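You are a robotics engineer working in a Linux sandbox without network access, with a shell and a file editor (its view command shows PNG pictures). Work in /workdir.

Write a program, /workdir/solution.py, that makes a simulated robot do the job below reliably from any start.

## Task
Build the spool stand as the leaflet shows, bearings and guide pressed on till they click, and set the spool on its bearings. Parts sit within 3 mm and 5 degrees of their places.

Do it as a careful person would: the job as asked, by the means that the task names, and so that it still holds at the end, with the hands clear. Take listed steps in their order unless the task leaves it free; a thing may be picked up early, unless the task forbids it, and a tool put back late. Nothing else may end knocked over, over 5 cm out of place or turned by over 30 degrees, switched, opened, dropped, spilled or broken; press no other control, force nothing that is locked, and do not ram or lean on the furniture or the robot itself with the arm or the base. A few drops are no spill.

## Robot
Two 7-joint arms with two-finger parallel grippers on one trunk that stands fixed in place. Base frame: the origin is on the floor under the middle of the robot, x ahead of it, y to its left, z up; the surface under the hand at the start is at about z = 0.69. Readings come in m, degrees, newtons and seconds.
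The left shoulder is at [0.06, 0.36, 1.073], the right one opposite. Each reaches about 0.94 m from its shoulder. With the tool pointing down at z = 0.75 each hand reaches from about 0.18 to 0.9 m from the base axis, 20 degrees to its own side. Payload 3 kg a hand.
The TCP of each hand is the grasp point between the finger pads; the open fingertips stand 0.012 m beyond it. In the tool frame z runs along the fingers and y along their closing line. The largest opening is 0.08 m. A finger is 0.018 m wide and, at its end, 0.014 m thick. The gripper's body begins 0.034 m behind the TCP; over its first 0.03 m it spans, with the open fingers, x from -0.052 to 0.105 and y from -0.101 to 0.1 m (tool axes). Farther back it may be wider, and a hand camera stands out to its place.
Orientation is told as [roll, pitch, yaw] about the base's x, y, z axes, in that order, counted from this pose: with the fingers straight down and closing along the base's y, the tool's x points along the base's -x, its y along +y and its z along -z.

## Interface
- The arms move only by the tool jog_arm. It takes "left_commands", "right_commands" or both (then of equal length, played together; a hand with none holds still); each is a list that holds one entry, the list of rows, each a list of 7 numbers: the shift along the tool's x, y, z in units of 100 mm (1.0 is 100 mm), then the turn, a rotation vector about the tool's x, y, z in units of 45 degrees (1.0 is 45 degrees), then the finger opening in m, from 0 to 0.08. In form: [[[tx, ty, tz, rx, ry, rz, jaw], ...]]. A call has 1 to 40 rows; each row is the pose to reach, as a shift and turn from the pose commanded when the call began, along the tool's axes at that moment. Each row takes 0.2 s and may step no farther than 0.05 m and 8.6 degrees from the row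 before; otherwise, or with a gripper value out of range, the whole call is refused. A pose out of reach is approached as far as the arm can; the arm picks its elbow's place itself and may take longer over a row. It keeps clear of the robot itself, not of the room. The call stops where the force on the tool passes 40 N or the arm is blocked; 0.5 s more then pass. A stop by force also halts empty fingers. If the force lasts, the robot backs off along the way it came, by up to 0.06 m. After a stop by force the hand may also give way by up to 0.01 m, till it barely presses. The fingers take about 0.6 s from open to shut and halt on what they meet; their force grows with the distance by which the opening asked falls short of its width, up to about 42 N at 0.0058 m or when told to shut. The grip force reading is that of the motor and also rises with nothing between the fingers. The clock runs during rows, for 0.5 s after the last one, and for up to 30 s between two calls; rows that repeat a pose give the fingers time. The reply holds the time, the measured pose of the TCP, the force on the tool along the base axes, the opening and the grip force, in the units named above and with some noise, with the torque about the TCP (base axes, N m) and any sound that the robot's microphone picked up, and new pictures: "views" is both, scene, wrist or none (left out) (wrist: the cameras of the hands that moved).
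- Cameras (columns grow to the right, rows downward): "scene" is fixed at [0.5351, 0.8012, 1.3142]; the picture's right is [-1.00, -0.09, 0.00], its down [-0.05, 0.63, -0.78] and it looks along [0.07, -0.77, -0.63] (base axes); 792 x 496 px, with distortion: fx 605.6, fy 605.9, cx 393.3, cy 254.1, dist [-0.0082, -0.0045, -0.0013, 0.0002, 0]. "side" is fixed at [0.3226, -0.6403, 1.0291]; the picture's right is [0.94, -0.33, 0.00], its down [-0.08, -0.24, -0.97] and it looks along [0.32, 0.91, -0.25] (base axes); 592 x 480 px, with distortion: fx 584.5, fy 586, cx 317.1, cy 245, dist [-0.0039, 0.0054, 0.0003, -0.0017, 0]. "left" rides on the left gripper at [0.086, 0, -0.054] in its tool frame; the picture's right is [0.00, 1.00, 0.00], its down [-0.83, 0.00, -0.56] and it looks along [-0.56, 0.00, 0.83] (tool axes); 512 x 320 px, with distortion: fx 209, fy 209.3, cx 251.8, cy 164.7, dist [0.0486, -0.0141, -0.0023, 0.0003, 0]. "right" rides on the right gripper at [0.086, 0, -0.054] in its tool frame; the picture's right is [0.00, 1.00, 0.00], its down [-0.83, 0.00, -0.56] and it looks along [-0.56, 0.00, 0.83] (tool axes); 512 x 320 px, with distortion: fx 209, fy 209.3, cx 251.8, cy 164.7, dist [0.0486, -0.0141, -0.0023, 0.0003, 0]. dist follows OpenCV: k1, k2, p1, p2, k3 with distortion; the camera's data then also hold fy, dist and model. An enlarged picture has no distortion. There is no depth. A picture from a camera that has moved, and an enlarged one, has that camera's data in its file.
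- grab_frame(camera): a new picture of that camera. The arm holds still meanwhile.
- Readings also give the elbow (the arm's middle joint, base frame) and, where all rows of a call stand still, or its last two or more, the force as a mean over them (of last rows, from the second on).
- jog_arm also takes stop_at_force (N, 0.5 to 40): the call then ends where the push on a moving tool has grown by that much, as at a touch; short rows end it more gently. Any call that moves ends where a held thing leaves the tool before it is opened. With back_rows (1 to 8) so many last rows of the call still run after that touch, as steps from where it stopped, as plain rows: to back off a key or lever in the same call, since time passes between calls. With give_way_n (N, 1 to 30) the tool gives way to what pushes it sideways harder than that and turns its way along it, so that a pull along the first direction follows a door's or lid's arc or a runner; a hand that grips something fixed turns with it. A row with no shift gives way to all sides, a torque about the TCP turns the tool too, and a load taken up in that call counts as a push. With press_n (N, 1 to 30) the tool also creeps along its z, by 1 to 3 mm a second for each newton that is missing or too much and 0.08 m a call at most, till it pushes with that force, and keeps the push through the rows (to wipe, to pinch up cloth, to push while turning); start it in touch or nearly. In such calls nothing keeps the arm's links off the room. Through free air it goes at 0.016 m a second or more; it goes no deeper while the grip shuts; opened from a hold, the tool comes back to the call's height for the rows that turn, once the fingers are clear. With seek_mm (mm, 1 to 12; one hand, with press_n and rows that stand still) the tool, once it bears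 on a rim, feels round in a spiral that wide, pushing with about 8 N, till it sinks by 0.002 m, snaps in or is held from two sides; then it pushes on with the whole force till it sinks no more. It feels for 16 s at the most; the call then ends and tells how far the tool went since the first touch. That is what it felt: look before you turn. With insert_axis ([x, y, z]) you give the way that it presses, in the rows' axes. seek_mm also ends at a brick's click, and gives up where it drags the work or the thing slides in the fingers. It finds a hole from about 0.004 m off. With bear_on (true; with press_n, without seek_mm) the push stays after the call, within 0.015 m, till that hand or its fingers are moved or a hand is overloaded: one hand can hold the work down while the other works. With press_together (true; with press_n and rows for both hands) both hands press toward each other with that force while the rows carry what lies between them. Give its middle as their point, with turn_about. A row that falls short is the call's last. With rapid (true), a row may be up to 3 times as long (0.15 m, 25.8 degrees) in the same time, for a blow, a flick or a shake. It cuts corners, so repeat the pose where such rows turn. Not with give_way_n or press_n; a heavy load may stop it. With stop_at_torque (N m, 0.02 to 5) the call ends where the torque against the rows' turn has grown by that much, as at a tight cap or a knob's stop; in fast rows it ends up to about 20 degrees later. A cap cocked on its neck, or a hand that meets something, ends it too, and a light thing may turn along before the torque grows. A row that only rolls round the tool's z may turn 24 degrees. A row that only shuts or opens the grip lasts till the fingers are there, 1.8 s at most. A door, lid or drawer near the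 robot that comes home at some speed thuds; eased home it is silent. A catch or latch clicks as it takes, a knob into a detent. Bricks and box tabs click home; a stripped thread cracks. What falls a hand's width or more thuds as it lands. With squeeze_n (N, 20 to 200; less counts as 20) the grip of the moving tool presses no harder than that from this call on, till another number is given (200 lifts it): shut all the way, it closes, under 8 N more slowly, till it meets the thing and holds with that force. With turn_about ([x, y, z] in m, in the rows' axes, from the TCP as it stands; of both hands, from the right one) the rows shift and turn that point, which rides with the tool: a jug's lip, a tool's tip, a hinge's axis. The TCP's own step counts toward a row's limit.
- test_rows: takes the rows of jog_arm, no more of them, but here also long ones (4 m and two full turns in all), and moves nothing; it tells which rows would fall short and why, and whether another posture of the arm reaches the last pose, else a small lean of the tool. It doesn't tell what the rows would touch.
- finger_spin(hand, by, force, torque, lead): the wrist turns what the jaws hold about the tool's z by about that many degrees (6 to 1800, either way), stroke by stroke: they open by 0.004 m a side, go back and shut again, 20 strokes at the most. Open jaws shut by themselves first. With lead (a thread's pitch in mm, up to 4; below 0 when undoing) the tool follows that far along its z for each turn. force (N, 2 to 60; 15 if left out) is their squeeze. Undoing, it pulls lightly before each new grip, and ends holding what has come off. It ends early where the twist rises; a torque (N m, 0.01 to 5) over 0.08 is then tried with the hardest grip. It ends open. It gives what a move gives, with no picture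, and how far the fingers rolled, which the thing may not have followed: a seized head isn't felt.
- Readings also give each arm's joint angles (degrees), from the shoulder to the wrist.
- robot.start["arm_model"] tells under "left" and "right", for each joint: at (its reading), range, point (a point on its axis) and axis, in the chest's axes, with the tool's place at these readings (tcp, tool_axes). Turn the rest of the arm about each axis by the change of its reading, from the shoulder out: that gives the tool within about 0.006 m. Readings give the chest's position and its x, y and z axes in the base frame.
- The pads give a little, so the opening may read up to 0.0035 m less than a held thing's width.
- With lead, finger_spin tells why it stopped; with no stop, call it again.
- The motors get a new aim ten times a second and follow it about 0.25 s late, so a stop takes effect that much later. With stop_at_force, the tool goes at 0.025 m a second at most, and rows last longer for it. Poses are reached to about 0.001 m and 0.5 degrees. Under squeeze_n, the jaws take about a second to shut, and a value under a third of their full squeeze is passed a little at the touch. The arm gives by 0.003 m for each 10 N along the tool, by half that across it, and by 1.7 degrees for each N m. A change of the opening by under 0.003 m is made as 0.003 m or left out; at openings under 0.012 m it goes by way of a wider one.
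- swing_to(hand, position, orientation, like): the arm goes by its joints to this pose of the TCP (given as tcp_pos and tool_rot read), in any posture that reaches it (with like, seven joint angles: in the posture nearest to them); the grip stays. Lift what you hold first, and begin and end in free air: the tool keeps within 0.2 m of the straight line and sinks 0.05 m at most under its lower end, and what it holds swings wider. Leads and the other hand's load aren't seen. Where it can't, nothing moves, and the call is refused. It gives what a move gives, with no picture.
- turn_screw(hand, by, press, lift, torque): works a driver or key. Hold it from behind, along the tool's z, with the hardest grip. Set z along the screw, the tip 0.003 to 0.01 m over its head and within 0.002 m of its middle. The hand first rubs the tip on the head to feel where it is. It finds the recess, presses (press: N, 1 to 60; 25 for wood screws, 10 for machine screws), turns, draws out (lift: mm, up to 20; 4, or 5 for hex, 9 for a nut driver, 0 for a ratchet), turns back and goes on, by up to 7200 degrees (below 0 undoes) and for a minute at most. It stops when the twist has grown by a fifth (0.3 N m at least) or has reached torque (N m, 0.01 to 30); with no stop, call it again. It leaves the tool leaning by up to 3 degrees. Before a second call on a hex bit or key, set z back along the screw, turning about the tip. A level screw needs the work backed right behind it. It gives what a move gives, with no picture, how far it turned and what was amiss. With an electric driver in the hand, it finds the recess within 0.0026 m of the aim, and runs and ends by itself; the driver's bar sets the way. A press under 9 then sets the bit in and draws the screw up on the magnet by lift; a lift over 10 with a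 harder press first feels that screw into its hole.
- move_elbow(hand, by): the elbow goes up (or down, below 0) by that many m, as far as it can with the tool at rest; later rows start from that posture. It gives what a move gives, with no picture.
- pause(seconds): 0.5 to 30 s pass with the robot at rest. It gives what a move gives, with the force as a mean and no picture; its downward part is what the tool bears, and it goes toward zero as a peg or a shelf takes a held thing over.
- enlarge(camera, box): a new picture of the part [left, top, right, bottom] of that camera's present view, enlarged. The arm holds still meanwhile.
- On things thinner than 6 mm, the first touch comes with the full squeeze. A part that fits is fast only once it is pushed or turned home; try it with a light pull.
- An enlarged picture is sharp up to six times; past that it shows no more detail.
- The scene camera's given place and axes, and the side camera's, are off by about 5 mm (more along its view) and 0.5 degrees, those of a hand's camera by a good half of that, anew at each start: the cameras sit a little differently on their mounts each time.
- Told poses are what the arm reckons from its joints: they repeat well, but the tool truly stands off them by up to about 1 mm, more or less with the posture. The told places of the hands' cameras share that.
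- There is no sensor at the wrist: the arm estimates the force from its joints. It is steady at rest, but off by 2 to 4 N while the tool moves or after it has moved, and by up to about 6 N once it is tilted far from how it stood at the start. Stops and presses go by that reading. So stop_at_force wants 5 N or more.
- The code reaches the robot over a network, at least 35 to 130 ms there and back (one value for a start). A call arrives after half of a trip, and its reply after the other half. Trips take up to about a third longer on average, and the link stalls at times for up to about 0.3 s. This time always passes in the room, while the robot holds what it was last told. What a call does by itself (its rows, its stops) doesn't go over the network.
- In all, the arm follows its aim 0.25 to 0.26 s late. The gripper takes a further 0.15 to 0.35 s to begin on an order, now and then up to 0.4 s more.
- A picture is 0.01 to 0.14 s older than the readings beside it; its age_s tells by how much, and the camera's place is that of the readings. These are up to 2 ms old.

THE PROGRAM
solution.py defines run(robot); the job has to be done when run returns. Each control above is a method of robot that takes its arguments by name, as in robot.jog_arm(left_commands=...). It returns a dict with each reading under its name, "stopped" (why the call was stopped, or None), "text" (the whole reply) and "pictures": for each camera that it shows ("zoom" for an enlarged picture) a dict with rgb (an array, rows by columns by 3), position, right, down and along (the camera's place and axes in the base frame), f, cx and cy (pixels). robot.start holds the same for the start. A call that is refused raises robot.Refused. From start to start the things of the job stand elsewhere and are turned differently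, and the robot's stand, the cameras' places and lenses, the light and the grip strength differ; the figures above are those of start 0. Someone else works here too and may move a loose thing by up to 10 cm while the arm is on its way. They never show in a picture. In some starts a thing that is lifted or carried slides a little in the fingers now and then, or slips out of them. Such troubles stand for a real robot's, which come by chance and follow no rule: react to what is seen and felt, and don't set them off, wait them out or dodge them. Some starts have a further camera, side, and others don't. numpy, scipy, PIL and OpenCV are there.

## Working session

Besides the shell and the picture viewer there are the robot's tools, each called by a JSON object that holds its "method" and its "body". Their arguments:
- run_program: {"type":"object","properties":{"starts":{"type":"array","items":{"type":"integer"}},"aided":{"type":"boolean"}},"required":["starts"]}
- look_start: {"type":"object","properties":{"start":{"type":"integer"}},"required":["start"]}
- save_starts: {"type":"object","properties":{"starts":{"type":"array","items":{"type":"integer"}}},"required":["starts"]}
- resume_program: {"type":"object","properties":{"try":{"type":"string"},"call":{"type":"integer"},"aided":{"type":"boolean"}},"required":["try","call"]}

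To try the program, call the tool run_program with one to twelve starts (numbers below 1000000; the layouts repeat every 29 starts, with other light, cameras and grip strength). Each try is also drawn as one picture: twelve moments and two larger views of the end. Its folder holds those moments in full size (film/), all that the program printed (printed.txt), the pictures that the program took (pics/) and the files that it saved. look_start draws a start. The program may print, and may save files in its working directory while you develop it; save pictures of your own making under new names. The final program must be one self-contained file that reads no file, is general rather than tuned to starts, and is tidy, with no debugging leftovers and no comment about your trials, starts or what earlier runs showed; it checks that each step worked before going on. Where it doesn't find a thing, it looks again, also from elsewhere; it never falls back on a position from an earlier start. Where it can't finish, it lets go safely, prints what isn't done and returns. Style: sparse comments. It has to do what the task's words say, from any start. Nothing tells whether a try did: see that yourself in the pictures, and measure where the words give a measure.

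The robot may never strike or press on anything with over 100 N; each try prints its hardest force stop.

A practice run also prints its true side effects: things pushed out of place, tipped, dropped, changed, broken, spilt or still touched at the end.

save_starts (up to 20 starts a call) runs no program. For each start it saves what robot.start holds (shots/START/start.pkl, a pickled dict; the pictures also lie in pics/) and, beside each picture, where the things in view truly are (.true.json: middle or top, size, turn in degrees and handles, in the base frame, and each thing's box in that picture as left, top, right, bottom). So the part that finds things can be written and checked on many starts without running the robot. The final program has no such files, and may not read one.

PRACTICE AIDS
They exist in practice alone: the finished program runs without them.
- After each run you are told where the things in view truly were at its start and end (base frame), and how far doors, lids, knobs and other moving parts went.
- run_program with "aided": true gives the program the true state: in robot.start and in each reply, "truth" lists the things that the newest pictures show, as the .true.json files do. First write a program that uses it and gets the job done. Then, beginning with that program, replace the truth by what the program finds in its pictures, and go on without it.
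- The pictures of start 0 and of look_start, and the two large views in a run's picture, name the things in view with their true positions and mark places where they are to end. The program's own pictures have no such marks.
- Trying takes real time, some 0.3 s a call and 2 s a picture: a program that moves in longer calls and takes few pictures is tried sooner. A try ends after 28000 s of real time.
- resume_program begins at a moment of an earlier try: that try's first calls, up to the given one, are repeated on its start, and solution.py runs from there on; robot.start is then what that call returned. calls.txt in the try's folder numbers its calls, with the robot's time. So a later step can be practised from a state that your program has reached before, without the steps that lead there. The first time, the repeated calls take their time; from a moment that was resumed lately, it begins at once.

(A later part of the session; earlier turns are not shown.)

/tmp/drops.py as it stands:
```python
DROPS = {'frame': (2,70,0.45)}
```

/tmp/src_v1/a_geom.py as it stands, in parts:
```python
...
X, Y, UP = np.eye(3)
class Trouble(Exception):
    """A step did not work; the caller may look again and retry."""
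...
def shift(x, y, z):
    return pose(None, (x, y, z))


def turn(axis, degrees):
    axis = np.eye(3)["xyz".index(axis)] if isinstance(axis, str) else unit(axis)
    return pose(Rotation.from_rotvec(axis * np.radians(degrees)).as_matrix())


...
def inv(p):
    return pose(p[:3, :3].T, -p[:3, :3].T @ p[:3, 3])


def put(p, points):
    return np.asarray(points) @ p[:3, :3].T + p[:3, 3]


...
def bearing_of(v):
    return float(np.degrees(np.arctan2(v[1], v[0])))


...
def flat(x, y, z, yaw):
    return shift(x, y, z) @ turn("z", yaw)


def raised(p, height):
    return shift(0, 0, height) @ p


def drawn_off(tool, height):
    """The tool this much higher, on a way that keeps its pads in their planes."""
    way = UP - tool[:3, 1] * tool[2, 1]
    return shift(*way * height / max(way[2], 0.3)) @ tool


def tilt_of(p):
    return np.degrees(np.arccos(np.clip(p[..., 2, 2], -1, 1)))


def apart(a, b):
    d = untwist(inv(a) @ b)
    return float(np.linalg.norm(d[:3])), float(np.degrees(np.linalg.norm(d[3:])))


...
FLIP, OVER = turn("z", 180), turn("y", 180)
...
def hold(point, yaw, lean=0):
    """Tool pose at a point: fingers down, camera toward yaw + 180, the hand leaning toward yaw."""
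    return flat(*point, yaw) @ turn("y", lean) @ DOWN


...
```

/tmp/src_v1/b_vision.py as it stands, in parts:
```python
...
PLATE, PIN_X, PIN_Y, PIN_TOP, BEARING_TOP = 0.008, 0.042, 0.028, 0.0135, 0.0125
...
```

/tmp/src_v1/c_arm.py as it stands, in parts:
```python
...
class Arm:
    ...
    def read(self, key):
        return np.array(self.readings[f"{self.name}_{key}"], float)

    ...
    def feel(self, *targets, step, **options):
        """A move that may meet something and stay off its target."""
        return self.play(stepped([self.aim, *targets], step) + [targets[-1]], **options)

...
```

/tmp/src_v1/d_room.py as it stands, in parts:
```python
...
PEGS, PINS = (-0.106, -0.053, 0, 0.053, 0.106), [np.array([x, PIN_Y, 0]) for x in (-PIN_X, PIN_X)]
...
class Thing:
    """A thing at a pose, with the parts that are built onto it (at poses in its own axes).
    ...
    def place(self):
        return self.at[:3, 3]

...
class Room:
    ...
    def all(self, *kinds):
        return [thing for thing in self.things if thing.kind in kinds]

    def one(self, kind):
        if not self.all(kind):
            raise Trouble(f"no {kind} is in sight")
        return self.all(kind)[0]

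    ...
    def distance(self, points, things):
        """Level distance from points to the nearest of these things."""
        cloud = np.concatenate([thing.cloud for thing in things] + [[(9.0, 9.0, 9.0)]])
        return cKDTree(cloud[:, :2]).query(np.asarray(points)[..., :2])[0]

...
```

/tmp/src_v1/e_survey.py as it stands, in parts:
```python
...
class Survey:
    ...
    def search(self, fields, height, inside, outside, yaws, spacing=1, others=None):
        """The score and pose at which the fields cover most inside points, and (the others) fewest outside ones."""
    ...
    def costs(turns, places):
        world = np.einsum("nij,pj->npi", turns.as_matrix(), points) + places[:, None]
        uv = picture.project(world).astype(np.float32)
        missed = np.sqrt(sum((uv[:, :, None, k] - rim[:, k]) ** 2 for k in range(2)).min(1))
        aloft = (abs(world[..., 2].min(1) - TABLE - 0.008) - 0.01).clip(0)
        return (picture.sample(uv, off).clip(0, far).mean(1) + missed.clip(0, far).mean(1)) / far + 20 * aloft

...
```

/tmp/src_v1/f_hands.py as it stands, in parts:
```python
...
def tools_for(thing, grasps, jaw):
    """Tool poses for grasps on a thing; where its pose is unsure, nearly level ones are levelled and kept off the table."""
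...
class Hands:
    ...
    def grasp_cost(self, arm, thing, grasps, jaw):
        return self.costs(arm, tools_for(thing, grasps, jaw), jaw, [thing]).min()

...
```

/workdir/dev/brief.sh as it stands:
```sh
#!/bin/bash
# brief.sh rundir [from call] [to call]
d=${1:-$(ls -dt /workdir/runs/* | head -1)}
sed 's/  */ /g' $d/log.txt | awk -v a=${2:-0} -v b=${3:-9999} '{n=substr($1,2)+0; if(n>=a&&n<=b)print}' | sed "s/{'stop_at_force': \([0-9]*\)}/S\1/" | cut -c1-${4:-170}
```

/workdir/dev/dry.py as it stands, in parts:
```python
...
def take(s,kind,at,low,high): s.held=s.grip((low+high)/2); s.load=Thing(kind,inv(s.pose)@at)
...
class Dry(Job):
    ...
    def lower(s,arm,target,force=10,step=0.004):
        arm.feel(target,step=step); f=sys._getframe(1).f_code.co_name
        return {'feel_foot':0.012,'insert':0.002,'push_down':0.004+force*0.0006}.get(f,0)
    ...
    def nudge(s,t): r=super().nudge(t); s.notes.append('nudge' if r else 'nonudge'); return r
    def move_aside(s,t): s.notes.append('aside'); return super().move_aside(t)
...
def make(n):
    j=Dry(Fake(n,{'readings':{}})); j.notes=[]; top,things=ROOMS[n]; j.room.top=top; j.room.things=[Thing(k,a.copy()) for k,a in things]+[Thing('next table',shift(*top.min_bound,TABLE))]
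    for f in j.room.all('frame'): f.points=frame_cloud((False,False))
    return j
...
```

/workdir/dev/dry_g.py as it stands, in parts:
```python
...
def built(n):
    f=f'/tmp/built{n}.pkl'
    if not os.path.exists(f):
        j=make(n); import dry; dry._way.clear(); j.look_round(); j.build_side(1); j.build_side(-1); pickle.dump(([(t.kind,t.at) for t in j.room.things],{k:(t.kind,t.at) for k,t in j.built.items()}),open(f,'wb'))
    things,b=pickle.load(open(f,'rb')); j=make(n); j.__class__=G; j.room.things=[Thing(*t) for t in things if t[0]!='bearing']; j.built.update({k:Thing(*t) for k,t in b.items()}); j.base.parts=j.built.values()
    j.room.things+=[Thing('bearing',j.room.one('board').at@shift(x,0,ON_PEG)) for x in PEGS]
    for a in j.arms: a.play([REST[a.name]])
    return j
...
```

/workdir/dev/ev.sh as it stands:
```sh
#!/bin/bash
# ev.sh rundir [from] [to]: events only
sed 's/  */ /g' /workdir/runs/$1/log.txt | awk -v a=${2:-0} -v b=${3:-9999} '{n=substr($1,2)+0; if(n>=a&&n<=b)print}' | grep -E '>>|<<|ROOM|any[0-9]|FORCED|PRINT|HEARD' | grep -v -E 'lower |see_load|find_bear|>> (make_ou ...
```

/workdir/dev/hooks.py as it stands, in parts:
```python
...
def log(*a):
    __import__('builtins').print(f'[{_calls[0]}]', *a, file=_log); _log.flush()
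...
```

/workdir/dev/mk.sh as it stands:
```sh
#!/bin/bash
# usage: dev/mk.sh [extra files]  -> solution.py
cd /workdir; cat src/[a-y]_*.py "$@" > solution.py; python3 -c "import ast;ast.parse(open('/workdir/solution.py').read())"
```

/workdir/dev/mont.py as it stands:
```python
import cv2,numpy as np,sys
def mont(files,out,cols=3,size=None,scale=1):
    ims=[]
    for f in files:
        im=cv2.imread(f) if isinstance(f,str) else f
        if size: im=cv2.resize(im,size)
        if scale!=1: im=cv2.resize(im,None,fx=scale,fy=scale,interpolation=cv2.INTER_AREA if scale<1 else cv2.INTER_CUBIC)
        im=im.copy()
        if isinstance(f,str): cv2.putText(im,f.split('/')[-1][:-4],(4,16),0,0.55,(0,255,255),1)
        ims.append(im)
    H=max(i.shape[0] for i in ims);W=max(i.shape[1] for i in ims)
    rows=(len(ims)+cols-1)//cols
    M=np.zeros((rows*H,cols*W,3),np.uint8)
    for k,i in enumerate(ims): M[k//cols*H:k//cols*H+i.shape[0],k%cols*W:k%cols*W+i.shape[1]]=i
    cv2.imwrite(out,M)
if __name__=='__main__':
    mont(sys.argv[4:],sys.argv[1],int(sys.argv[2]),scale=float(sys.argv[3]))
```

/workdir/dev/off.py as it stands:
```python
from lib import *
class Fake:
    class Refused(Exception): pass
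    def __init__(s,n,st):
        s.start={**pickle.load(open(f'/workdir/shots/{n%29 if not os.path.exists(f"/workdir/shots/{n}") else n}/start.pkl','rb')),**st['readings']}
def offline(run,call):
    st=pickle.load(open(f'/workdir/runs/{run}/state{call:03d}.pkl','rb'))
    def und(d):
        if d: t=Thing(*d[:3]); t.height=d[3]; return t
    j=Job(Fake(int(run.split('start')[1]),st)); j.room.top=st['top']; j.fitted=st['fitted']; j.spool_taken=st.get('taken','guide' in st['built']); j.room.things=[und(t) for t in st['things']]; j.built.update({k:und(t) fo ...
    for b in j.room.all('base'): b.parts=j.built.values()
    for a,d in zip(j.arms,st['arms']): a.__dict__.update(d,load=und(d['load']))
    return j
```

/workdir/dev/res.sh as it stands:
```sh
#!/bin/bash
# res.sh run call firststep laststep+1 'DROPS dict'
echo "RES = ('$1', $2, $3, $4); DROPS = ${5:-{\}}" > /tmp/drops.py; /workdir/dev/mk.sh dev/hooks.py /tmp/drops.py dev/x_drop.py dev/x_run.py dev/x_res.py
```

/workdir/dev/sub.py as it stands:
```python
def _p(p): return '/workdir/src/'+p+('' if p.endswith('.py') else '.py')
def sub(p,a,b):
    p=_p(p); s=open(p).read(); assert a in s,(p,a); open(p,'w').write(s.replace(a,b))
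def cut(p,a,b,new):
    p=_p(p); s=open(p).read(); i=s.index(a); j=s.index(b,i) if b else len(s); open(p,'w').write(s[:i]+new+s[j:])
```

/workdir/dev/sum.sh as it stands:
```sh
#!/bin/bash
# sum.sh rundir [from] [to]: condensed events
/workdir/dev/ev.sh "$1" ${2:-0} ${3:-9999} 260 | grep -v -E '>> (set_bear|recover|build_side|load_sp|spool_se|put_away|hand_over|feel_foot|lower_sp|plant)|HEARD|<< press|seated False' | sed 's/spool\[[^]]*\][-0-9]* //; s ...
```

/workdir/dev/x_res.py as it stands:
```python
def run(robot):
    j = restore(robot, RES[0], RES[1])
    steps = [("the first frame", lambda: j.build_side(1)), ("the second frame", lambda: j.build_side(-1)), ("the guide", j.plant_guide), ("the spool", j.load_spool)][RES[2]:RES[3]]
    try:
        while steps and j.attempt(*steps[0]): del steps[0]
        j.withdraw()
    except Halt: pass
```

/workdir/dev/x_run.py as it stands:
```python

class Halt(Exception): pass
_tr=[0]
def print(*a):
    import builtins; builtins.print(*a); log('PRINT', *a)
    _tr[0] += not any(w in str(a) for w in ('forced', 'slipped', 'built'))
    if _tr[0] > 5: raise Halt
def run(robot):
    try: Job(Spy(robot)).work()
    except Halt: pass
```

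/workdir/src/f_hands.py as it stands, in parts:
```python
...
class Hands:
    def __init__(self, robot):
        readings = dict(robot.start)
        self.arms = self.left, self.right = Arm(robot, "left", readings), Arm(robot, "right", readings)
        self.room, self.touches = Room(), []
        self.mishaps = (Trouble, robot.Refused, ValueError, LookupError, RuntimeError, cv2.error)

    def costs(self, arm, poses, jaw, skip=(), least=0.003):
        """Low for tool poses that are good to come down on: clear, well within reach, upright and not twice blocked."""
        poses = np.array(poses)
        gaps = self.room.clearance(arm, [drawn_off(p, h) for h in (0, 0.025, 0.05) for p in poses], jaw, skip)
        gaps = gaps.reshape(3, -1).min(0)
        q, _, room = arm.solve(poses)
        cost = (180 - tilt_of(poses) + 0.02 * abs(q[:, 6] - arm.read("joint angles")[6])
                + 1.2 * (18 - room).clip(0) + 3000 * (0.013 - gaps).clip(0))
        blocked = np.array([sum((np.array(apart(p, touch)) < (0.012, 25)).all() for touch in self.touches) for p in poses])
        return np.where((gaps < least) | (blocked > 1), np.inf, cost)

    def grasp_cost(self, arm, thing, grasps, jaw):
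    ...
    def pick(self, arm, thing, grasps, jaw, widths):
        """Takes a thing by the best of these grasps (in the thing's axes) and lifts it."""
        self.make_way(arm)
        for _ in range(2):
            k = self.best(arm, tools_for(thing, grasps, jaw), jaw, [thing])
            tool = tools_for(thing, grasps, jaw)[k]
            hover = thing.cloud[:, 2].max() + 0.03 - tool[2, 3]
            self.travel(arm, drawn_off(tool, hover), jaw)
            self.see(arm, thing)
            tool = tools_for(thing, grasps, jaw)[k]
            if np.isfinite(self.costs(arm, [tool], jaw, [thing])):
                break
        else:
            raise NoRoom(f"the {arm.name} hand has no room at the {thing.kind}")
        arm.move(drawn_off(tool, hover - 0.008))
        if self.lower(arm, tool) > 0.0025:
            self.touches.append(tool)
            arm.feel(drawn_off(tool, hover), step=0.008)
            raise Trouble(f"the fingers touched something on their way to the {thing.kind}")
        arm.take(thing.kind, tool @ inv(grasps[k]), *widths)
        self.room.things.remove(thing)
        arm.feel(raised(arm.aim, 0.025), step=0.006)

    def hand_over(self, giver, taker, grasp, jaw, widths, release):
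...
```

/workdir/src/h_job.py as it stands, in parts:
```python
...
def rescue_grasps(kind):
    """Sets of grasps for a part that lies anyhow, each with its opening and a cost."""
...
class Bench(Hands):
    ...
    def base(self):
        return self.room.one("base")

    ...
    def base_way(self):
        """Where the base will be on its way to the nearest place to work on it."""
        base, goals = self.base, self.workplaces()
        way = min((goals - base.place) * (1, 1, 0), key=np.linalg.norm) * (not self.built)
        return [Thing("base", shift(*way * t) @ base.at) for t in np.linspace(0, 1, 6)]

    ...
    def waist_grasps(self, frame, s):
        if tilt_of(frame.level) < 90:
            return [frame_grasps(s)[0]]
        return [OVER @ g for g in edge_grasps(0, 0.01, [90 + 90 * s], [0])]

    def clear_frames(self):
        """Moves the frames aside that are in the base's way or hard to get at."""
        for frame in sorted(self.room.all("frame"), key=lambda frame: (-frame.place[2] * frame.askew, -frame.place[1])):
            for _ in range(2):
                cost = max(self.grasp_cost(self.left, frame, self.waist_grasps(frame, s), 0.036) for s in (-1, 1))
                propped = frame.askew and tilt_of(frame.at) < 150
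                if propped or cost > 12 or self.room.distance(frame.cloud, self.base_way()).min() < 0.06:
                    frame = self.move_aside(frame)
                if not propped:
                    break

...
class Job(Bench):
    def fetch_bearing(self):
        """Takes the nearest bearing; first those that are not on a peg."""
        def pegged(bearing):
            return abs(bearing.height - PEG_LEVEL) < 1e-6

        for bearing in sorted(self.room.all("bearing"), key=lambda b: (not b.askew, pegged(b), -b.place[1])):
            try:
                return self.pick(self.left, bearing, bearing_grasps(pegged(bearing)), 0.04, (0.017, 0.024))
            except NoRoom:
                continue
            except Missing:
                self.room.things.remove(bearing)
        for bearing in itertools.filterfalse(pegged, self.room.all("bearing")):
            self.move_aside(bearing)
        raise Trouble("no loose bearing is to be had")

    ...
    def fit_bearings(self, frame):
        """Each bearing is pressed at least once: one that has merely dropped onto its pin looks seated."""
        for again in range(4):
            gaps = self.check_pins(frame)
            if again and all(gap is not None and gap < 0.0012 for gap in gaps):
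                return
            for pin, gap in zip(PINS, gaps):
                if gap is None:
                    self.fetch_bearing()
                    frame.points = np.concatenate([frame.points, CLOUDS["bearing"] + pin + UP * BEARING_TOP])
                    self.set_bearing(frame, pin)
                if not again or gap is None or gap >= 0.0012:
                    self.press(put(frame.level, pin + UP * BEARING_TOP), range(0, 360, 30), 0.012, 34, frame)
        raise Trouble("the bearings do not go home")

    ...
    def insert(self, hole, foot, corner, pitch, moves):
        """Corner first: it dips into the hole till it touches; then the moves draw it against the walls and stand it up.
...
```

```bash
cd /workdir; dev/sum.sh 074_start148 | head -60 | tail -34| cut -c1-200; dev/brief.sh runs/074_start148 481 501 170
```

```text
[206] << gaps [None, None]
[206] << make_out frame [630.81 102.87 701.09] [93.41 4.61 89.41] True tilt 93
[239] ROOM base[662 118 706]89 frame[623 497 693]60 frame[631 103 701]89/tilt93 guide[ 601 -243 694]-83 next table[ 504 -296 690]0
[245] >> pick left frame 0.024 
[259] << insert 5.75
[268] >> check_pins frame
[272] << gaps [None, None]
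[272] >> pick left bearing 0.04 
[276] >> pick left bearing 0.04 
[278] >> pick left bearing 0.04 
[297] >> pick left bearing 0.04 
[308] PRINT the second frame: the bearing slipped out of the left hand
[322] any117 frame share 0.79 12.4s
[322] << make_out frame [624.07 496.63 693.62] [ 0.83 -0.1 59.36] False tilt 1
[352] ROOM base[662 120 706]89 frame[624 497 694]59 guide[ 601 -242 694]-81 next table[ 504 -296 690]0
[352] >> check_pins frame
[354] << gaps [-1.93, None]
[360] >> pick left bearing 0.04 
[364] >> pick left bearing 0.04 
[366] >> pick left bearing 0.04 
[368] >> pick left bearing 0.04 
[371] PRINT the second frame: no loose bearing is to be had
[385] any142 frame share 0.79 5.9s
[385] << make_out frame [625.19 496.27 693.45] [ 1.09 -0.03 59.45] False tilt 1
[415] ROOM base[662 120 706]89 frame[625 496 693]59 guide[ 601 -243 694]-83 next table[ 504 -296 690]0
[415] >> check_pins frame
[417] << gaps [-1.72, None]
[422] >> pick left bearing 0.04 
[425] >> pick left bearing 0.04 
[427] >> pick left bearing 0.04 
[430] >> pick left bearing 0.04 
[433] PRINT the second frame: no loose bearing is to be had
[448] any167 frame share 0.80 5.0s
[448] << make_out frame [626.1 495.97 693.09] [ 1.55 0.02 59.36] False tilt 2
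[481] ROOM spool[ 749 -245 766]-7 base[662 120 706]89 frame[626 496 693]59 guide[ 601 -243 694]-77 next table[ 504 -296 690]0
[481] >> build_side -1
[481] >> place_base
[481] >> fetch_frame 
[481] >> fit_bearings frame
[481] >> check_pins frame
[482] jog l t=1194.8 [619.5 499.9 753.2] [-0.2 0.2 59.2] F [-0.9 -0.6 0.3] w 0.0796 q [-14 118 30] 
[482] off [ 2. -1.2 -0.3] 0.3
[483] jog l t=1196.0 [617.2 501.6 753. ] [ 0.1 -0.1 59.3] F [ 0.1 -0.7 0.8] w 0.0796 q [-15 118 30] 
[484] fit168 orange share 0.86 [625.71 495.78 694.22] rpy[-0.08 -0.25 59.27] moved [-0.35 0.24 0.22] [-0.08 -0.25 -0.09]
[484] fit169 fit_bearing share 0.90 [580.18 473.91 704.96] rpy[-0.08 -0.25 59.27] tilt 0
[484] fit170 fit_bearing share 0.00 [623.06 546.15 709.86] rpy[-0.08 -0.25 59.27] tilt 0
[484] << gaps [-1.54, None]
[484] fit171 any_bearing share 0.00 [619.36 537.43 717.28] rpy[0. 0. 0.] tilt 0
[484] >> press 0.012 34 frame
[485] jog l t=1200.3 [617.2 501.5 753.1] [ 0.1 -0.1 59.3] F [-0.1 -0.8 0.8] w 0.0796 q [-15 118 30] 
[486] jog l t=1203.1 [580.2 474.1 748.1] [ 0.2 -0.2 29.8] F [-0.1 0.1 -0.2] w 0.012 q [ -8 127 7] 
[487] jog l t=1204.9 [580.3 474.5 728.9] [ 0.2 -0.2 29.8] F [ 1. -0.2 -0.2] w 0.012 q [ -7 126 6] 
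[487] >> lower left 34 0.001
[488] jog l t=1210.7 [581.4 474.7 718.8] [ 0.1 -0.2 29.8] F [-0.3 0. 3.2] w 0.012 q [ -7 125 6] S34 stopped in row 26 (left hand): touch
[488] << lower 24.7
[489] jog l t=1212.2 [579.8 474.4 747.9] [ 0.2 -0.2 29.8] F [ 0.9 -0.2 0. ] w 0.012 q [ -8 127 7] 
[489] << press 0.3
[489] >> fetch_bearing
[489] >> pick left bearing 0.04 
[490] jog l t=1213.5 [579.7 474.4 747.8] [ 0.2 -0.2 29.8] F [ 0.7 -0.3 0. ] w 0.012 q [ -8 127 7] 
[491] jog l t=1221.3 [576.9 -34.8 736.8] [ 0.1 0.2 -54.1] F [-1.6 -0.4 0.6] w 0.04 q [ 7 100 -10] 
[491] off [-0. -0.2 -2.2] 0.2
[492] jog l t=1222.5 [576.6 -34.9 738.5] [ 0.1 0.2 -54.1] F [-1.4 -0.2 0. ] w 0.04 q [ 7 100 -10] 
[493] fit172 fit_bearing share 0.00 [576.92 -34.58 709. ] rpy[ 0. 0. -84.] tilt 0
[493] fit173 any_bearing share 0.00 [571.98 -27.65 717.46] rpy[ 0. -30. 0.] tilt 30
[493] !! pick the bearing is not where it was
[493] >> pick left bearing 0.04 
[494] jog l t=1228.1 [582.2 -86.9 738.7] [ 0. 0.2 -53.7] F [-0.5 0.9 0.8] w 0.04 q [ 7 89 -7] 
[495] fit174 fit_bearing share 0.00 [582.46 -87.29 709. ] rpy[ 0. 0. -84.] tilt 0
[495] fit175 any_bearing share 0.00 [577.5 -80.35 717.44] rpy[ 0. 20. 0.] tilt 20
[495] !! pick the bearing is not where it was
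[495] >> pick left bearing 0.04 
[496] jog l t=1233.0 [ 587.3 -139.6 739. ] [ 0. 0.2 -53.7] F [ 0.5 -1.1 0.3] w 0.04 q [ 8 77 -5] 
[497] fit176 fit_bearing share 0.00 [ 588. -140. 709.] rpy[ 0. 0. -84.] tilt 0
[497] fit177 any_bearing share 0.00 [ 583.01 -133.09 717.45] rpy[-10.42 19.89 -1.83] tilt 22
[497] !! pick the bearing is not where it was
[497] >> pick left bearing 0.04 
[498] jog l t=1245.6 [ 592.8 -187.4 786.8] [ 6. 35.7 155.8] F [0.3 1. 1.1] w 0.04 q [ 4 86 -99] 
[499] jog l t=1247.6 [ 592. -191.3 739. ] [ 0. 37.2 141.2] F [-0.2 0. 0.1] w 0.04 q [ 1 79 -104] 
[500] fit178 fit_bearing share 0.00 [ 593.54 -192.71 709. ] rpy[ 0. 0. -84.] tilt 0
[500] fit179 any_bearing share 0.00 [ 591.8 -191.23 700.3 ] rpy[-20.2 -9.8 1.75] tilt 22
[500] !! pick the bearing is not where it was
[500] !! fetch_bearing no loose bearing is to be had
[500] !! fit_bearings no loose bearing is to be had
[500] !! fetch_frame no loose bearing is to be had
[500] !! build_side no loose bearing is to be had
[500] PRINT the second frame: no loose bearing is to be had
[500] >> recover False
[501] jog l t=1252.8 [ 592.1 -191.2 739. ] [ 0. 37.1 141.2] F [-0.2 0.1 0.2] w 0.052 q [ 1 79 -104] 
```

```bash
cd /workdir; R=runs/074_start148; ls $R/fit16[89]* $R/fit17[01]*; python3 dev/mont.py /tmp/m.png 2 1.3 $R/fit168_0.jpg $R/any167.jpg runs/074_start143/fit112_0.jpg runs/074_start143/any109.jpg
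```

```text
runs/074_start148/fit168.pkl
runs/074_start148/fit168_0.jpg
runs/074_start148/fit169.pkl
runs/074_start148/fit169_0.jpg
runs/074_start148/fit170.pkl
runs/074_start148/fit170_0.jpg
runs/074_start148/fit171.pkl
runs/074_start148/fit171_0.jpg
```

View /tmp/m.png

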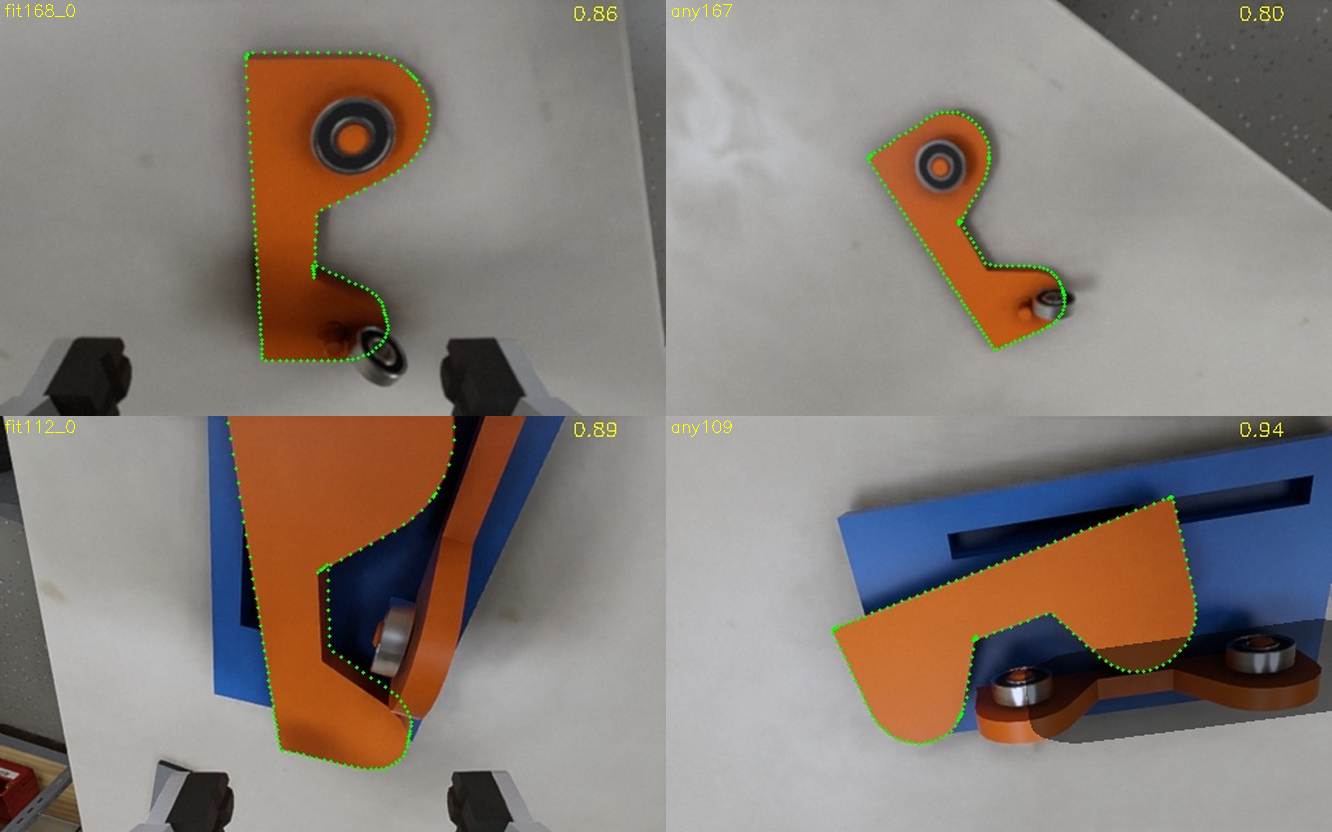

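```bash
cd /workdir/dev; cat > e1.py <<'EOF'
from sub import *
sub('f_hands', '''        if self.lower(arm, tool) > 0.0025:
            self.touches.append(tool)
            arm.feel(drawn_off(tool, hover), step=0.008)
            raise Trouble(f"the fingers touched something on their way to the {thing.kind}")
        arm.take(thing.kind, tool @ inv(grasps[k]), *widths)
        self.room.things.remove(thing)
        arm.feel(raised(arm.aim, 0.025), step=0.006)
''', '''        self.misses.append(tool)
        if self.lower(arm, tool) > 0.0025:
            arm.feel(drawn_off(tool, hover), step=0.008)
            raise Trouble(f"the fingers touched something on their way to the {thing.kind}")
        arm.take(thing.kind, tool @ inv(grasps[k]), *widths)
        self.room.things.remove(thing)
        arm.feel(raised(arm.aim, 0.025), step=0.006)
        self.misses.pop()
''')
sub('f_hands', 'self.room, self.touches = Room(), []', 'self.room, self.misses = Room(), []')
sub('f_hands', 'upright and not twice blocked."""', 'upright and not twice a miss."""')
sub('f_hands', '''        blocked = np.array([sum((np.array(apart(p, touch)) < (0.012, 25)).all() for touch in self.touches) for p in poses])
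        return np.where((gaps < least) | (blocked > 1), np.inf, cost)
''', '''        missed = np.array([sum((np.array(apart(p, miss)) < (0.012, 25)).all() for miss in self.misses) for p in poses])
        return np.where((gaps < least) | (missed > 1), np.inf, cost)
''')
sub('h_job', '''    def clear_frames(self):
''', '''    def work_cost(self, frame):
        """How hard it is for the left hand to lift a frame where it lies, and to press on its pins."""
        ways = [self.waist_grasps(frame, s) for s in (-1, 1)]
        ways += [[hold(pin + UP * 0.024, yaw) for yaw in range(0, 360, 30)] for pin in PINS if not frame.askew]
        return max(self.grasp_cost(self.left, frame, grasps, 0.036) for grasps in ways)

    def clear_frames(self):
''')
sub('h_job', '''                cost = max(self.grasp_cost(self.left, frame, self.waist_grasps(frame, s), 0.036) for s in (-1, 1))
                propped = frame.askew and tilt_of(frame.at) < 150
                if propped or cost > 12 or''', '''                propped = frame.askew and tilt_of(frame.at) < 150
                if propped or self.work_cost(frame) > 12 or''')
sub('h_job', '''    def fetch_bearing(self):
        """Takes the nearest bearing; first those that are not on a peg."""
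''', '''    def fetch_bearing(self, frame):
        """Takes the nearest bearing; first those that are not on a peg. One that is nowhere to be seen may lean on the frame."""
''')
sub('h_job', '''        for bearing in itertools.filterfalse(pegged, self.room.all("bearing")):
            self.move_aside(bearing)
''', '''        for thing in list(itertools.filterfalse(pegged, self.room.all("bearing"))) or [frame]:
            self.move_aside(thing)
''')
sub('h_job', 'self.fetch_bearing()\n', 'self.fetch_bearing(frame)\n')
EOF
python3 e1.py; grep -n "touches" ../src/*.py *.py | head; cat dry.py | head -80
```

```text
../src/f_hands.py:217:        """Goes down, slowly at the end, until it touches. Returns how far above the target the hand ends."""
../src/h_job.py:499:        """Corner first: it dips into the hole till it touches; then the moves draw it against the walls and stand it up.
e1.py:3:            self.touches.append(tool)
e1.py:18:sub('f_hands', 'self.room, self.touches = Room(), []', 'self.room, self.misses = Room(), []')
e1.py:20:sub('f_hands', '''        blocked = np.array([sum((np.array(apart(p, touch)) < (0.012, 25)).all() for touch in self.touches) for p in poses])
final_v1.py:981:        self.room, self.touches = Room(), []
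final_v1.py:992:        blocked = np.array([sum((np.array(apart(p, touch)) < (0.012, 25)).all() for touch in self.touches) for p in poses])
final_v1.py:1125:        """Goes down, slowly at the end, until it touches. Returns how far above the target the hand ends."""
final_v1.py:1146:            self.touches.append(tool)
final_v1.py:1711:        """Corner first: it dips into the hole till it touches; then the moves draw it against the walls and stand it up.
from off import *
import time
ROOMS=pickle.load(open('/workdir/dev/rooms.pkl','rb'))
def _set(a,p):
    q=a.solve(p)[0][0]; t=p@inv(DOWN)
    a.readings[a.name+'_tcp_pos']=p[:3,3]; a.readings[a.name+'_tool_rot']=Rotation.from_matrix(t[:3,:3]).as_euler('xyz',degrees=True); a.readings[a.name+'_joint angles']=q; a.aim=p
def play(s,path,**o):
    r=s.solve(path[-1])[2][0]
    if r<-3: raise Trouble(f'{s.name} unreachable {np.round(path[-1][:3,3]*1000)} {r:.0f} q{s.solve(path[-1])[0][0].astype(int)} from {s.read("joint angles").astype(int)}')
    _set(s,path[-1]); return False
Arm.play=play
def grip(s,jaw): s.jaw,s.load=jaw,None; s.readings[s.name+'_gripper_width']=jaw; return jaw
Arm.grip=grip
def take(s,kind,at,low,high): s.held=s.grip((low+high)/2); s.load=Thing(kind,inv(s.pose)@at)
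Arm.take=take
Arm.lift_elbow=lambda s:None
class Dry(Job):
    pend=None
    def see(s,arm,thing,reach=0): pass
    def see_load(s,arm,eye=None): pass
    def calibrate(s): pass
    def make_out(s,thing):
        middle=thing.cloud.mean(0); tools = [hold((*middle[:2], TABLE), yaw, lean) @ shift(0, 0, -0.17) for lean in (0, 20, 40) for yaw in range(0, 360, 30)]
        s.travel(s.left, tools[s.best(s.left, tools, OPEN)], OPEN)
    def look_round(s,closely=False):
        for arm in s.arms: s.travel(arm, hold(OVERVIEW[arm.name], 0), OPEN)
        s.travel(s.right, REST['right'])
        if _way: s.base.at=shift(*_way.pop())@s.base.at; s.notes.append('tow')
        s.base.parts=s.built.values()
        if closely:
            for f in s.room.all('frame'): s.make_out(f)
    def lower(s,arm,target,force=10,step=0.004):
        arm.feel(target,step=step); f=sys._getframe(1).f_code.co_name
        return {'feel_foot':0.012,'insert':0.002,'push_down':0.004+force*0.0006}.get(f,0)
    def check_pins(s,frame):
        arm, tools = s.left, [raised(frame.level @ frame_grasps(k)[0], 0.05) for k in (-1, 1)]
        s.travel(arm, tools[s.best(arm, tools, OPEN)], OPEN)
        done=getattr(frame,'done',False); frame.done=True; frame.points=frame_cloud([done]*2)
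        return [0,0] if done else [None,None]
    def nudge(s,t): r=super().nudge(t); s.notes.append('nudge' if r else 'nonudge'); return r
    def move_aside(s,t): s.notes.append('aside'); return super().move_aside(t)
    def spool_seated(s): return apart(s.room.one('spool').at,s.seat)[0]<0.04
_way=[]; _tow=plan_tow
def plan_tow(*a):
    h,w=_tow(*a); _way[:]=[w]; return h,w
import lib; lib.plan_tow=plan_tow
def make(n):
    j=Dry(Fake(n,{'readings':{}})); j.notes=[]; top,things=ROOMS[n]; j.room.top=top; j.room.things=[Thing(k,a.copy()) for k,a in things]+[Thing('next table',shift(*top.min_bound,TABLE))]
    for f in j.room.all('frame'): f.points=frame_cloud((False,False))
    return j
def disturb(j,kind,rng):
    t=j.room.all(kind)[rng.integers(len(j.room.all(kind)))]; others=[o for o in j.room.things if o is not t]
    for _ in range(200):
        d=heading(rng.uniform(0,360))*rng.uniform(0.06,0.1); c=t.cloud+d
        low=[o for o in others if o.kind!='leaflet']; lf=j.room.one('leaflet').cloud
        if j.room.distance(c,low).min()>0.012 and inset(j.room.top,c).min()>0.015 and cKDTree(lf).query(c)[0].min()>0.015 and put(inv(j.room.one('leaflet').at),c)[:,0].max()<0:
            t.at=shift(*d)@t.at; return f'{kind}->{np.round(t.place[:2]*1000).astype(int)}'
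    return 'none'
def go(n,kind,seed):
    j=make(n); rng=np.random.default_rng(seed*100+n); _way.clear(); t0=time.time()
    what=disturb(j,kind,rng) if kind!='-' else ''
    res='ok'
    try:
        j.look_round(kind=='frame')
        for name,step in (('f1',lambda:j.build_side(1)),('f2',lambda:j.build_side(-1)),('guide',j.plant_guide),('spool',j.load_spool)):
            step()
    except Trouble as e:
        import traceback
        res=f'FAIL {name if "name" in dir() else ""} {e} @'+'/'.join(f.name for f in traceback.extract_tb(e.__traceback__)[2:])
    print(n,seed,what,res,*j.notes,f'{time.time()-t0:.0f}s',flush=True); return j
if __name__=='__main__':
    for seed in map(int,sys.argv[2].split(',')):
        for n in (map(int,sys.argv[3:]) if sys.argv[3:] else range(29)): go(n,sys.argv[1],seed)
```

```bash
cd /workdir/dev; ./mk.sh; cat > /tmp/wc.py <<'EOF'
import sys; sys.path.insert(0,'/workdir/dev')
from dry import *
for n in range(29):
    j=make(n); out=[]
    for f in j.room.all('frame'):
        old=max(j.grasp_cost(j.left,f,j.waist_grasps(f,s),0.036) for s in (-1,1)); new=j.work_cost(f)
        way=j.room.distance(f.cloud,j.base_way()).min()
        if (old>12)!=(new>12): out.append(f'{np.round(f.place[:2]*1000)} old {old:.0f} new {new:.0f} way {way:.3f}')
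    if out: print(n,out)
j=make(0); j.room.things=[t for t in j.room.things if t.kind in('frame',)][:1]; f=j.room.things[0]
for x in (0.74,0.76,0.78,0.80,0.817):
    r=[]
    for yaw in (0,90):
        f.at=flat(x,0.39,0.694,yaw); r+= [max(j.grasp_cost(j.left,f,j.waist_grasps(f,s),0.036) for s in (-1,1)), j.work_cost(f)]
    print(x,np.round(r,1))
EOF
OMP_NUM_THREADS=1 python3 /tmp/wc.py
```

```text
14 ['[789. 151.] old 7 new inf way 0.001']
0.74 [3.7 3.7 1.8 1.8]
0.76 [3.7 3.7 1.8 1.8]
0.78 [3.7 3.7 1.8 1.8]
0.8 [ 3.7 17.4  1.8  1.8]
0.817 [3.7 inf 1.8 1.8]
```

```bash
cd /workdir; ls runs/074_start138/state19* runs/074_start148/state35* runs/074_start143/state33*; dev/res.sh 074_start138 198 0 1
```

```text
runs/074_start138/state198.pkl
runs/074_start143/state332.pkl
runs/074_start143/state339.pkl
runs/074_start148/state352.pkl
```

{"method": "resume_program", "body": {"try": "074_start138", "call": 198, "aided": true}}

```text
start 138: the program ran to its end; ended at 709 s after 82 calls; force stops 0; side effects: none; picture: runs/075_start138/film.png
truly, at the start (base frame, m): stand base middle [0.791, 0.024, 0.698], turned 108.0 degrees; side frame middle [0.719, 0.351, 0.699], turned -83.0 degrees; side frame middle [0.819, 0.211, 0.699], turned -16.0 degrees; sample spool middle [0.861, -0.14, 0.766], turned -1.0 degrees; ball bearing middle [0.658, 0.03, 0.705], turned -93.0 degrees; ball bearing middle [0.656, -0.023, 0.705], turned -93.0 degrees; ball bearing middle [0.653, -0.076, 0.705], turned -93.0 degrees; ball bearing middle [0.651, -0.129, 0.705], turned -93.0 degrees; filament guide middle [0.648, -0.182, 0.733], turned -93.0 degrees; peg board middle [0.653, -0.076, 0.699], turned -93.0 degrees
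truly, at the end (base frame, m): stand base middle [0.729, 0.189, 0.698], turned 112.0 degrees; side frame middle [0.711, 0.169, 0.721], turned 111.0 degrees; side frame middle [0.68, 0.65, 0.699], turned 30.0 degrees; sample spool middle [0.861, -0.14, 0.766], turned -1.0 degrees; ball bearing middle [0.73, 0.131, 0.724], turned 111.0 degrees; ball bearing middle [0.7, 0.209, 0.724], turned 111.0 degrees; ball bearing middle [0.653, -0.076, 0.705], turned -93.0 degrees; ball bearing middle [0.651, -0.129, 0.705], turned -93.0 degrees; filament guide middle [0.648, -0.182, 0.733], turned -93.0 degrees
```

```bash
cd /workdir; dev/sum.sh 075_start138 | cut -c1-170; dev/res.sh 074_start148 352 1 2
```

```text
[198] >> move_aside frame
[198] >> pick left frame 0.036 
[209] >> check_pins frame
[212] << gaps [-0.42, -0.91]
[222] >> check_pins frame
[226] << gaps [-0.07, -0.74]
[226] >> pick left frame 0.036 
[244] >> pass_frame_back
[264] << insert 7.18
```

{"method": "resume_program", "body": {"try": "074_start148", "call": 352, "aided": true}}

```text
start 148: the program ran to its end; ended at 1233 s after 163 calls; force stops 0; side effects: none; picture: runs/076_start148/film.png
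truly, at the start (base frame, m): stand base middle [0.764, -0.048, 0.698], turned 90.0 degrees; side frame middle [0.575, 0.225, 0.699], turned 25.0 degrees; side frame middle [0.801, 0.201, 0.699], turned 97.0 degrees; sample spool middle [0.749, -0.245, 0.766], turned -7.0 degrees; ball bearing middle [0.575, -0.031, 0.705], turned -83.0 degrees; ball bearing middle [0.581, -0.084, 0.705], turned -83.0 degrees; ball bearing middle [0.588, -0.137, 0.705], turned -83.0 degrees; ball bearing middle [0.594, -0.189, 0.705], turned -83.0 degrees; filament guide middle [0.6, -0.242, 0.733], turned -83.0 degrees; peg board middle [0.588, -0.137, 0.699], turned -83.0 degrees; spool cradle middle [0.749, -0.245, 0.698], turned -7.0 degrees; leaflet middle [0.975, 0.04, 0.823], turned -86.0 degrees
truly, at the end (base frame, m): stand base middle [0.661, 0.121, 0.698], turned 89.0 degrees; side frame middle [0.685, 0.108, 0.721], turned -91.0 degrees; side frame middle [0.637, 0.109, 0.721], turned 89.0 degrees; sample spool middle [0.749, -0.245, 0.766], turned -7.0 degrees; ball bearing middle [0.64, 0.067, 0.724], turned -91.0 degrees; ball bearing middle [0.642, 0.151, 0.724], turned -91.0 degrees; ball bearing middle [0.682, 0.15, 0.724], turned -89.0 degrees; ball bearing middle [0.68, 0.066, 0.724], turned -91.0 degrees; filament guide middle [0.6, -0.242, 0.733], turned -83.0 degrees
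the second frame: no loose bearing is to be had
```

```bash
cd /workdir; dev/sum.sh 076_start148 | cut -c1-170
```

```text
[352] >> check_pins frame
[354] << gaps [-1.67, None]
[359] >> pick left bearing 0.04 
[362] >> pick left bearing 0.04 
[365] >> pick left bearing 0.04 
[367] >> pick left bearing 0.04 
[369] >> move_aside frame
[369] >> pick left frame 0.036 
[382] PRINT the second frame: no loose bearing is to be had
[396] any26 frame share 0.93 5.4s
[396] << make_out frame [673.71 378.64 693.13] [ 0.16 0.01 29.99] False tilt 0
[429] ROOM base[662 120 706]89 frame[674 379 693]30 guide[ 600 -242 694]-83 next table[ 504 -296 690]0 bearing[570 567 697]0
[429] >> check_pins frame
[432] << gaps [-0.78, None]
[437] >> pick left bearing 0.04 
[458] >> check_pins frame
[462] << gaps [-1.08, -0.65]
[462] >> pick left frame 0.036 
[480] >> pass_frame_back
[499] << insert 5.73
```

```bash
cd /workdir/dev; ./mk.sh; cat > /tmp/m143.py <<'EOF'
import sys; sys.path.insert(0,'/workdir/dev')
from dry import *
st=pickle.load(open('/workdir/runs/074_start143/state332.pkl','rb'))
def und(d):
    t=Thing(*d[:3]); t.height=d[3]; return t
j=make(143%29); j.room.top=st['top']; j.room.things=[und(t) for t in st['things']]; j.built.update({k:und(t) for k,t in st['built'].items()}); j.base.parts=j.built.values()
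f=j.room.one('frame')
for rnd in range(5):
    ways=[]
    for arm in j.arms:
        for i,(grasps,jaw,cost) in enumerate(rescue_grasps('frame')):
            c=j.costs(arm,tools_for(f,grasps,jaw),jaw,[f]); k=c.argmin()
            ways.append((c[k]+cost+200*(arm is j.right),arm.name,i,jaw,tools_for(f,grasps,jaw)[k]))
    ways.sort(key=lambda w:w[0]); w=ways[0]
    print(rnd,[(round(float(x[0])),x[1],x[2]) if np.isfinite(x[0]) else None for x in ways[:4]], np.round(put(inv(f.at),w[4][:3,3])*1000), 'tilt',round(180-tilt_of(w[4])), 'yaw', round(bearing_of(w[4][:3,0])))
    if np.isinf(w[0]): print('nudge',j.nudge(f)); break
    j.misses+=[w[4]]*2
EOF
OMP_NUM_THREADS=1 python3 /tmp/m143.py
```

```text
0 [(18, 'left', 1), (244, 'right', 1), None, None] [-42.  28. -11.] tilt 7 yaw 110
1 [(33, 'left', 1), (244, 'right', 1), None, None] [-39.  25.  -9.] tilt 22 yaw -73
2 [(34, 'left', 1), (244, 'right', 1), None, None] [-45.  25.  -9.] tilt 23 yaw 114
3 [(37, 'left', 1), (244, 'right', 1), None, None] [-42.  22. -11.] tilt 27 yaw 110
4 [(41, 'left', 1), (244, 'right', 1), None, None] [-42.  22. -11.] tilt 27 yaw -70
```

```bash
cd /workdir; cat > /tmp/lob.py <<'EOF'
import glob,re
for f in sorted(glob.glob('runs/*/log.txt')):
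    L=open(f).read().split('\n')
    for i,l in enumerate(L):
        if re.search(r'>> pick \w+ frame 0.066',l):
            blk=L[i+1:i+22]; fit=next((x for x in blk if 'orange share' in x),''); 
            k=next((n for n,x in enumerate(blk) if '<< lower' in x),None)
            if k is None: print(f[5:17],l[:6],'no lower'); continue
            jogs=[x for x in blk[k:] if 'jog' in x][:2]; bad=[x for x in blk[k:k+7] if '!! pick' in x]
            print(f[5:17],l[:6],re.search(r'rpy\[[^\]]*\]',fit).group(0) if fit else '', re.findall(r'\[[^\]]*\]',jogs[0])[2], [re.search(r' w ([\d.]+)',x).group(1) for x in jogs], bad[0][-40:] if bad else 'ok')
EOF
python3 /tmp/lob.py; dev/sum.sh 074_start141 | grep -v "any\|gaps" | sed -n 8,45p | cut -c1-150
```

```text
[49] << make_out frame [622.07 84.62 697.94] [ -8.77 -0.36 -89.6 ] True tilt 9
[51] << make_out frame [704.51 420.09 694.17] [ -0.51 0.17 -89.76] False tilt 1
[82] ROOM base[782 88 706]108 frame[622 85 698]-90/tilt9 frame[705 420 694]-90 guide[ 545 -184 694]-90 next table[ 500 -248 690]0
[82] >> move_aside frame
[82] >> pick left frame 0.036 
[99] << make_out frame [606.04 534.76 693.41] [ 0.19 0.25 15. ] False tilt 0
[114] ROOM base[707 121 706]112 frame[702 419 694]-89 frame[603 533 694]15 guide[ 545 -184 694]-89 next table[ 500 -248 690]0
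[114] >> check_pins frame
[116] >> pick left bearing 0.04 
[135] >> pick left bearing 0.04 
[156] >> check_pins frame
[160] >> pick left frame 0.036 
[168] PRINT the first frame: the frame slipped out of the left hand
[182] << make_out frame [605.95 534.68 693.46] [ 0.06 0.27 15.02] False tilt 0
[184] << make_out frame [711.4 420.28 694.34] [ -0.82 0.21 -90.06] False tilt 1
[215] ROOM base[706 121 706]112 frame[606 535 693]15 frame[711 420 694]-90 guide[ 545 -184 694]-91 next table[ 500 -248 690]0
[215] >> check_pins frame
[227] >> check_pins frame
[231] >> pick left frame 0.036 
[239] PRINT the first frame: the frame slipped out of the left hand
[253] << make_out frame [605.87 534.8 692.89] [ 0.72 0.15 14.98] False tilt 1
[255] << make_out frame [695.11 404.37 693.9 ] [ -0.64 0.06 -112.62] False tilt 1
[288] ROOM base[707 120 706]112 frame[606 535 693]15 frame[695 404 694]-113 guide[ 545 -184 694]-91 next table[ 500 -248 690]0
[288] >> check_pins frame
[301] >> check_pins frame
[305] >> pick left frame 0.036 
[324] >> pass_frame_back
[342] FORCED DROP frame [678.5 111.1 733.1] [168.1 3.1 111.8]
[342] PRINT the first frame: forced drop of the frame
[359] << make_out frame [605.94 534.88 692.94] [ 0.52 0.35 15.01] False tilt 1
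[362] << make_out frame [685.66 99.08 715.85] [170.68 -0.26 112.48] True tilt 171
[397] ROOM base[689 163 706]112 frame[606 535 693]15 frame[686 99 716]112/tilt171 guide[ 545 -184 694]-91 next table[ 500 -248 690]0
[397] >> move_aside frame
[397] >> pick left frame 0.036 
[411] << make_out frame [605.19 693.44 697.95] [ 169.45 -0.01 -172.85] True tilt 169
[411] >> pick left frame 0.036 
[429] >> pass_frame_back
[449] << insert -1.58
```

```bash
cd /workdir; sed -i "s/L=open(f).read().split/L=re.sub(' +',' ',open(f).read()).split/" /tmp/lob.py; python3 /tmp/lob.py
```

```text
032_start11/ [248]  rpy[-13.2 -10.65 108.41] [ -3.7 -9.4 -70.6] ['0.0408', '0.0569'] [256] !! pick forced drop of the frame
032_start11/ [287]  rpy[-12.65 -10.77 106.96] [ -4.5 -9.3 -71.3] ['0.0408', '0.0569'] [294] !! pick forced drop of the frame
032_start11/ [323]  rpy[-12.62 -11.05 105.93] [ -4.4 -9.3 -72.6] ['0.0408', '0.0408'] ok
032_start12/ [448]  no lower
032_start12/ [482]  no lower
046_start25/ [182]  rpy[178.34 9.15 107.24] [ 1.8 11.2 -72.3] ['0.0488', '0.0488'] ok
074_start140 [269]  rpy[174.18 -10.99 159.4 ] [ 5.6 -9.1 -22.8] ['0.0488', '0.0488'] ok
074_start143 [332]  rpy[169.72 -0.26 110.22] [ -7.3 -0.3 -69.7] ['0.0186', '0.0078'] k the frame slipped out of the left hand
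074_start143 [385]  rpy[170.76 -2.29 111.7 ] [ -8.2 2.2 -68.2] ['0.0183', '0.0348'] [392] !! pick forced drop of the frame
074_start143 [442]  rpy[167.87 -4.51 106.43] [ -5.2 3.9 -73.6] ['0.0177', '0.0081'] k the frame slipped out of the left hand
074_start143 [497]  rpy[169.61 -0.37 105.74] [ -6.8 -0.1 -73.9] ['0.0171', '0.0084'] k the frame slipped out of the left hand
074_start143 [554]  rpy[169.57 -0.58 105.05] [ -6.8 0.2 -74.7] ['0.0177', '0.0081'] k the frame slipped out of the left hand
074_start143 [612]  rpy[170.44 -0.37 106.17] [ -7.7 0. -73.9] ['0.0186', '0.0078'] k the frame slipped out of the left hand
074_start143 [759]  rpy[169.51 -0.4 115.9 ] [ -7.2 0. -64.2] ['0.0177', '0.0084'] k the frame slipped out of the left hand
074_start143 [814]  rpy[169.6 -0.55 104.98] [ -6.8 0. -75. ] ['0.0177', '0.0081'] k the frame slipped out of the left hand
074_start143 [870]  rpy[169.72 -0.44 103.08] [ -7.3 0.2 -76.8] ['0.018', '0.0078'] k the frame slipped out of the left hand
074_start143 [926]  rpy[169.56 -0.37 117.78] [ -7. 0. -62.] ['0.0177', '0.0084'] k the frame slipped out of the left hand
074_start146 [214]  rpy[178.04 8.48 -36.77] [ -2. 8.4 -37. ] ['0.0484', '0.0484'] ok
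```

```bash
cd /workdir/dev; cat > /tmp/m143.py <<'EOF'
import sys; sys.path.insert(0,'/workdir/dev')
from dry import *
def und(d):
    t=Thing(*d[:3]); t.height=d[3]; return t
for run,call in (('074_start143',332),('074_start143',385),('074_start143',497),('074_start143',759),('074_start143',926)):
    st=pickle.load(open(f'/workdir/runs/{run}/state{call}.pkl','rb'))
    j=make(143%29); j.room.top=st['top']; j.room.things=[und(t) for t in st['things']]; j.built.update({k:und(t) for k,t in st['built'].items()}); j.base.parts=j.built.values()
    f=j.room.one('frame'); out=[]
    for slope in (-17,-10,-6,0,6,10,17):
        g=[shift(x, 0.025, 0) @ turn("x", slope) @ hold((0, 0, 0), yaw, lean) @ shift(0, 0, -0.0095 - abs(slope) * 0.00012) for x in (-PIN_X,PIN_X) for yaw in (0,180) for lean in (0,20,-20,40)]
        out.append((slope,np.round(j.grasp_cost(j.left,f,[OVER@x for x in g],0.066))))
    print(call,[(a,float(b)) for a,b in out])
EOF
OMP_NUM_THREADS=1 python3 /tmp/m143.py
```

```text
332 [(-17, 8.0), (-10, 2.0), (-6, 5.0), (0, 11.0), (6, 17.0), (10, 21.0), (17, 27.0)]
385 [(-17, 9.0), (-10, 2.0), (-6, 5.0), (0, 11.0), (6, 16.0), (10, 20.0), (17, 27.0)]
497 [(-17, 9.0), (-10, 2.0), (-6, 5.0), (0, 11.0), (6, 17.0), (10, 20.0), (17, 27.0)]
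759 [(-17, 8.0), (-10, 2.0), (-6, 6.0), (0, 11.0), (6, 17.0), (10, 21.0), (17, 27.0)]
926 [(-17, 8.0), (-10, 2.0), (-6, 5.0), (0, 11.0), (6, 17.0), (10, 21.0), (17, 27.0)]
```

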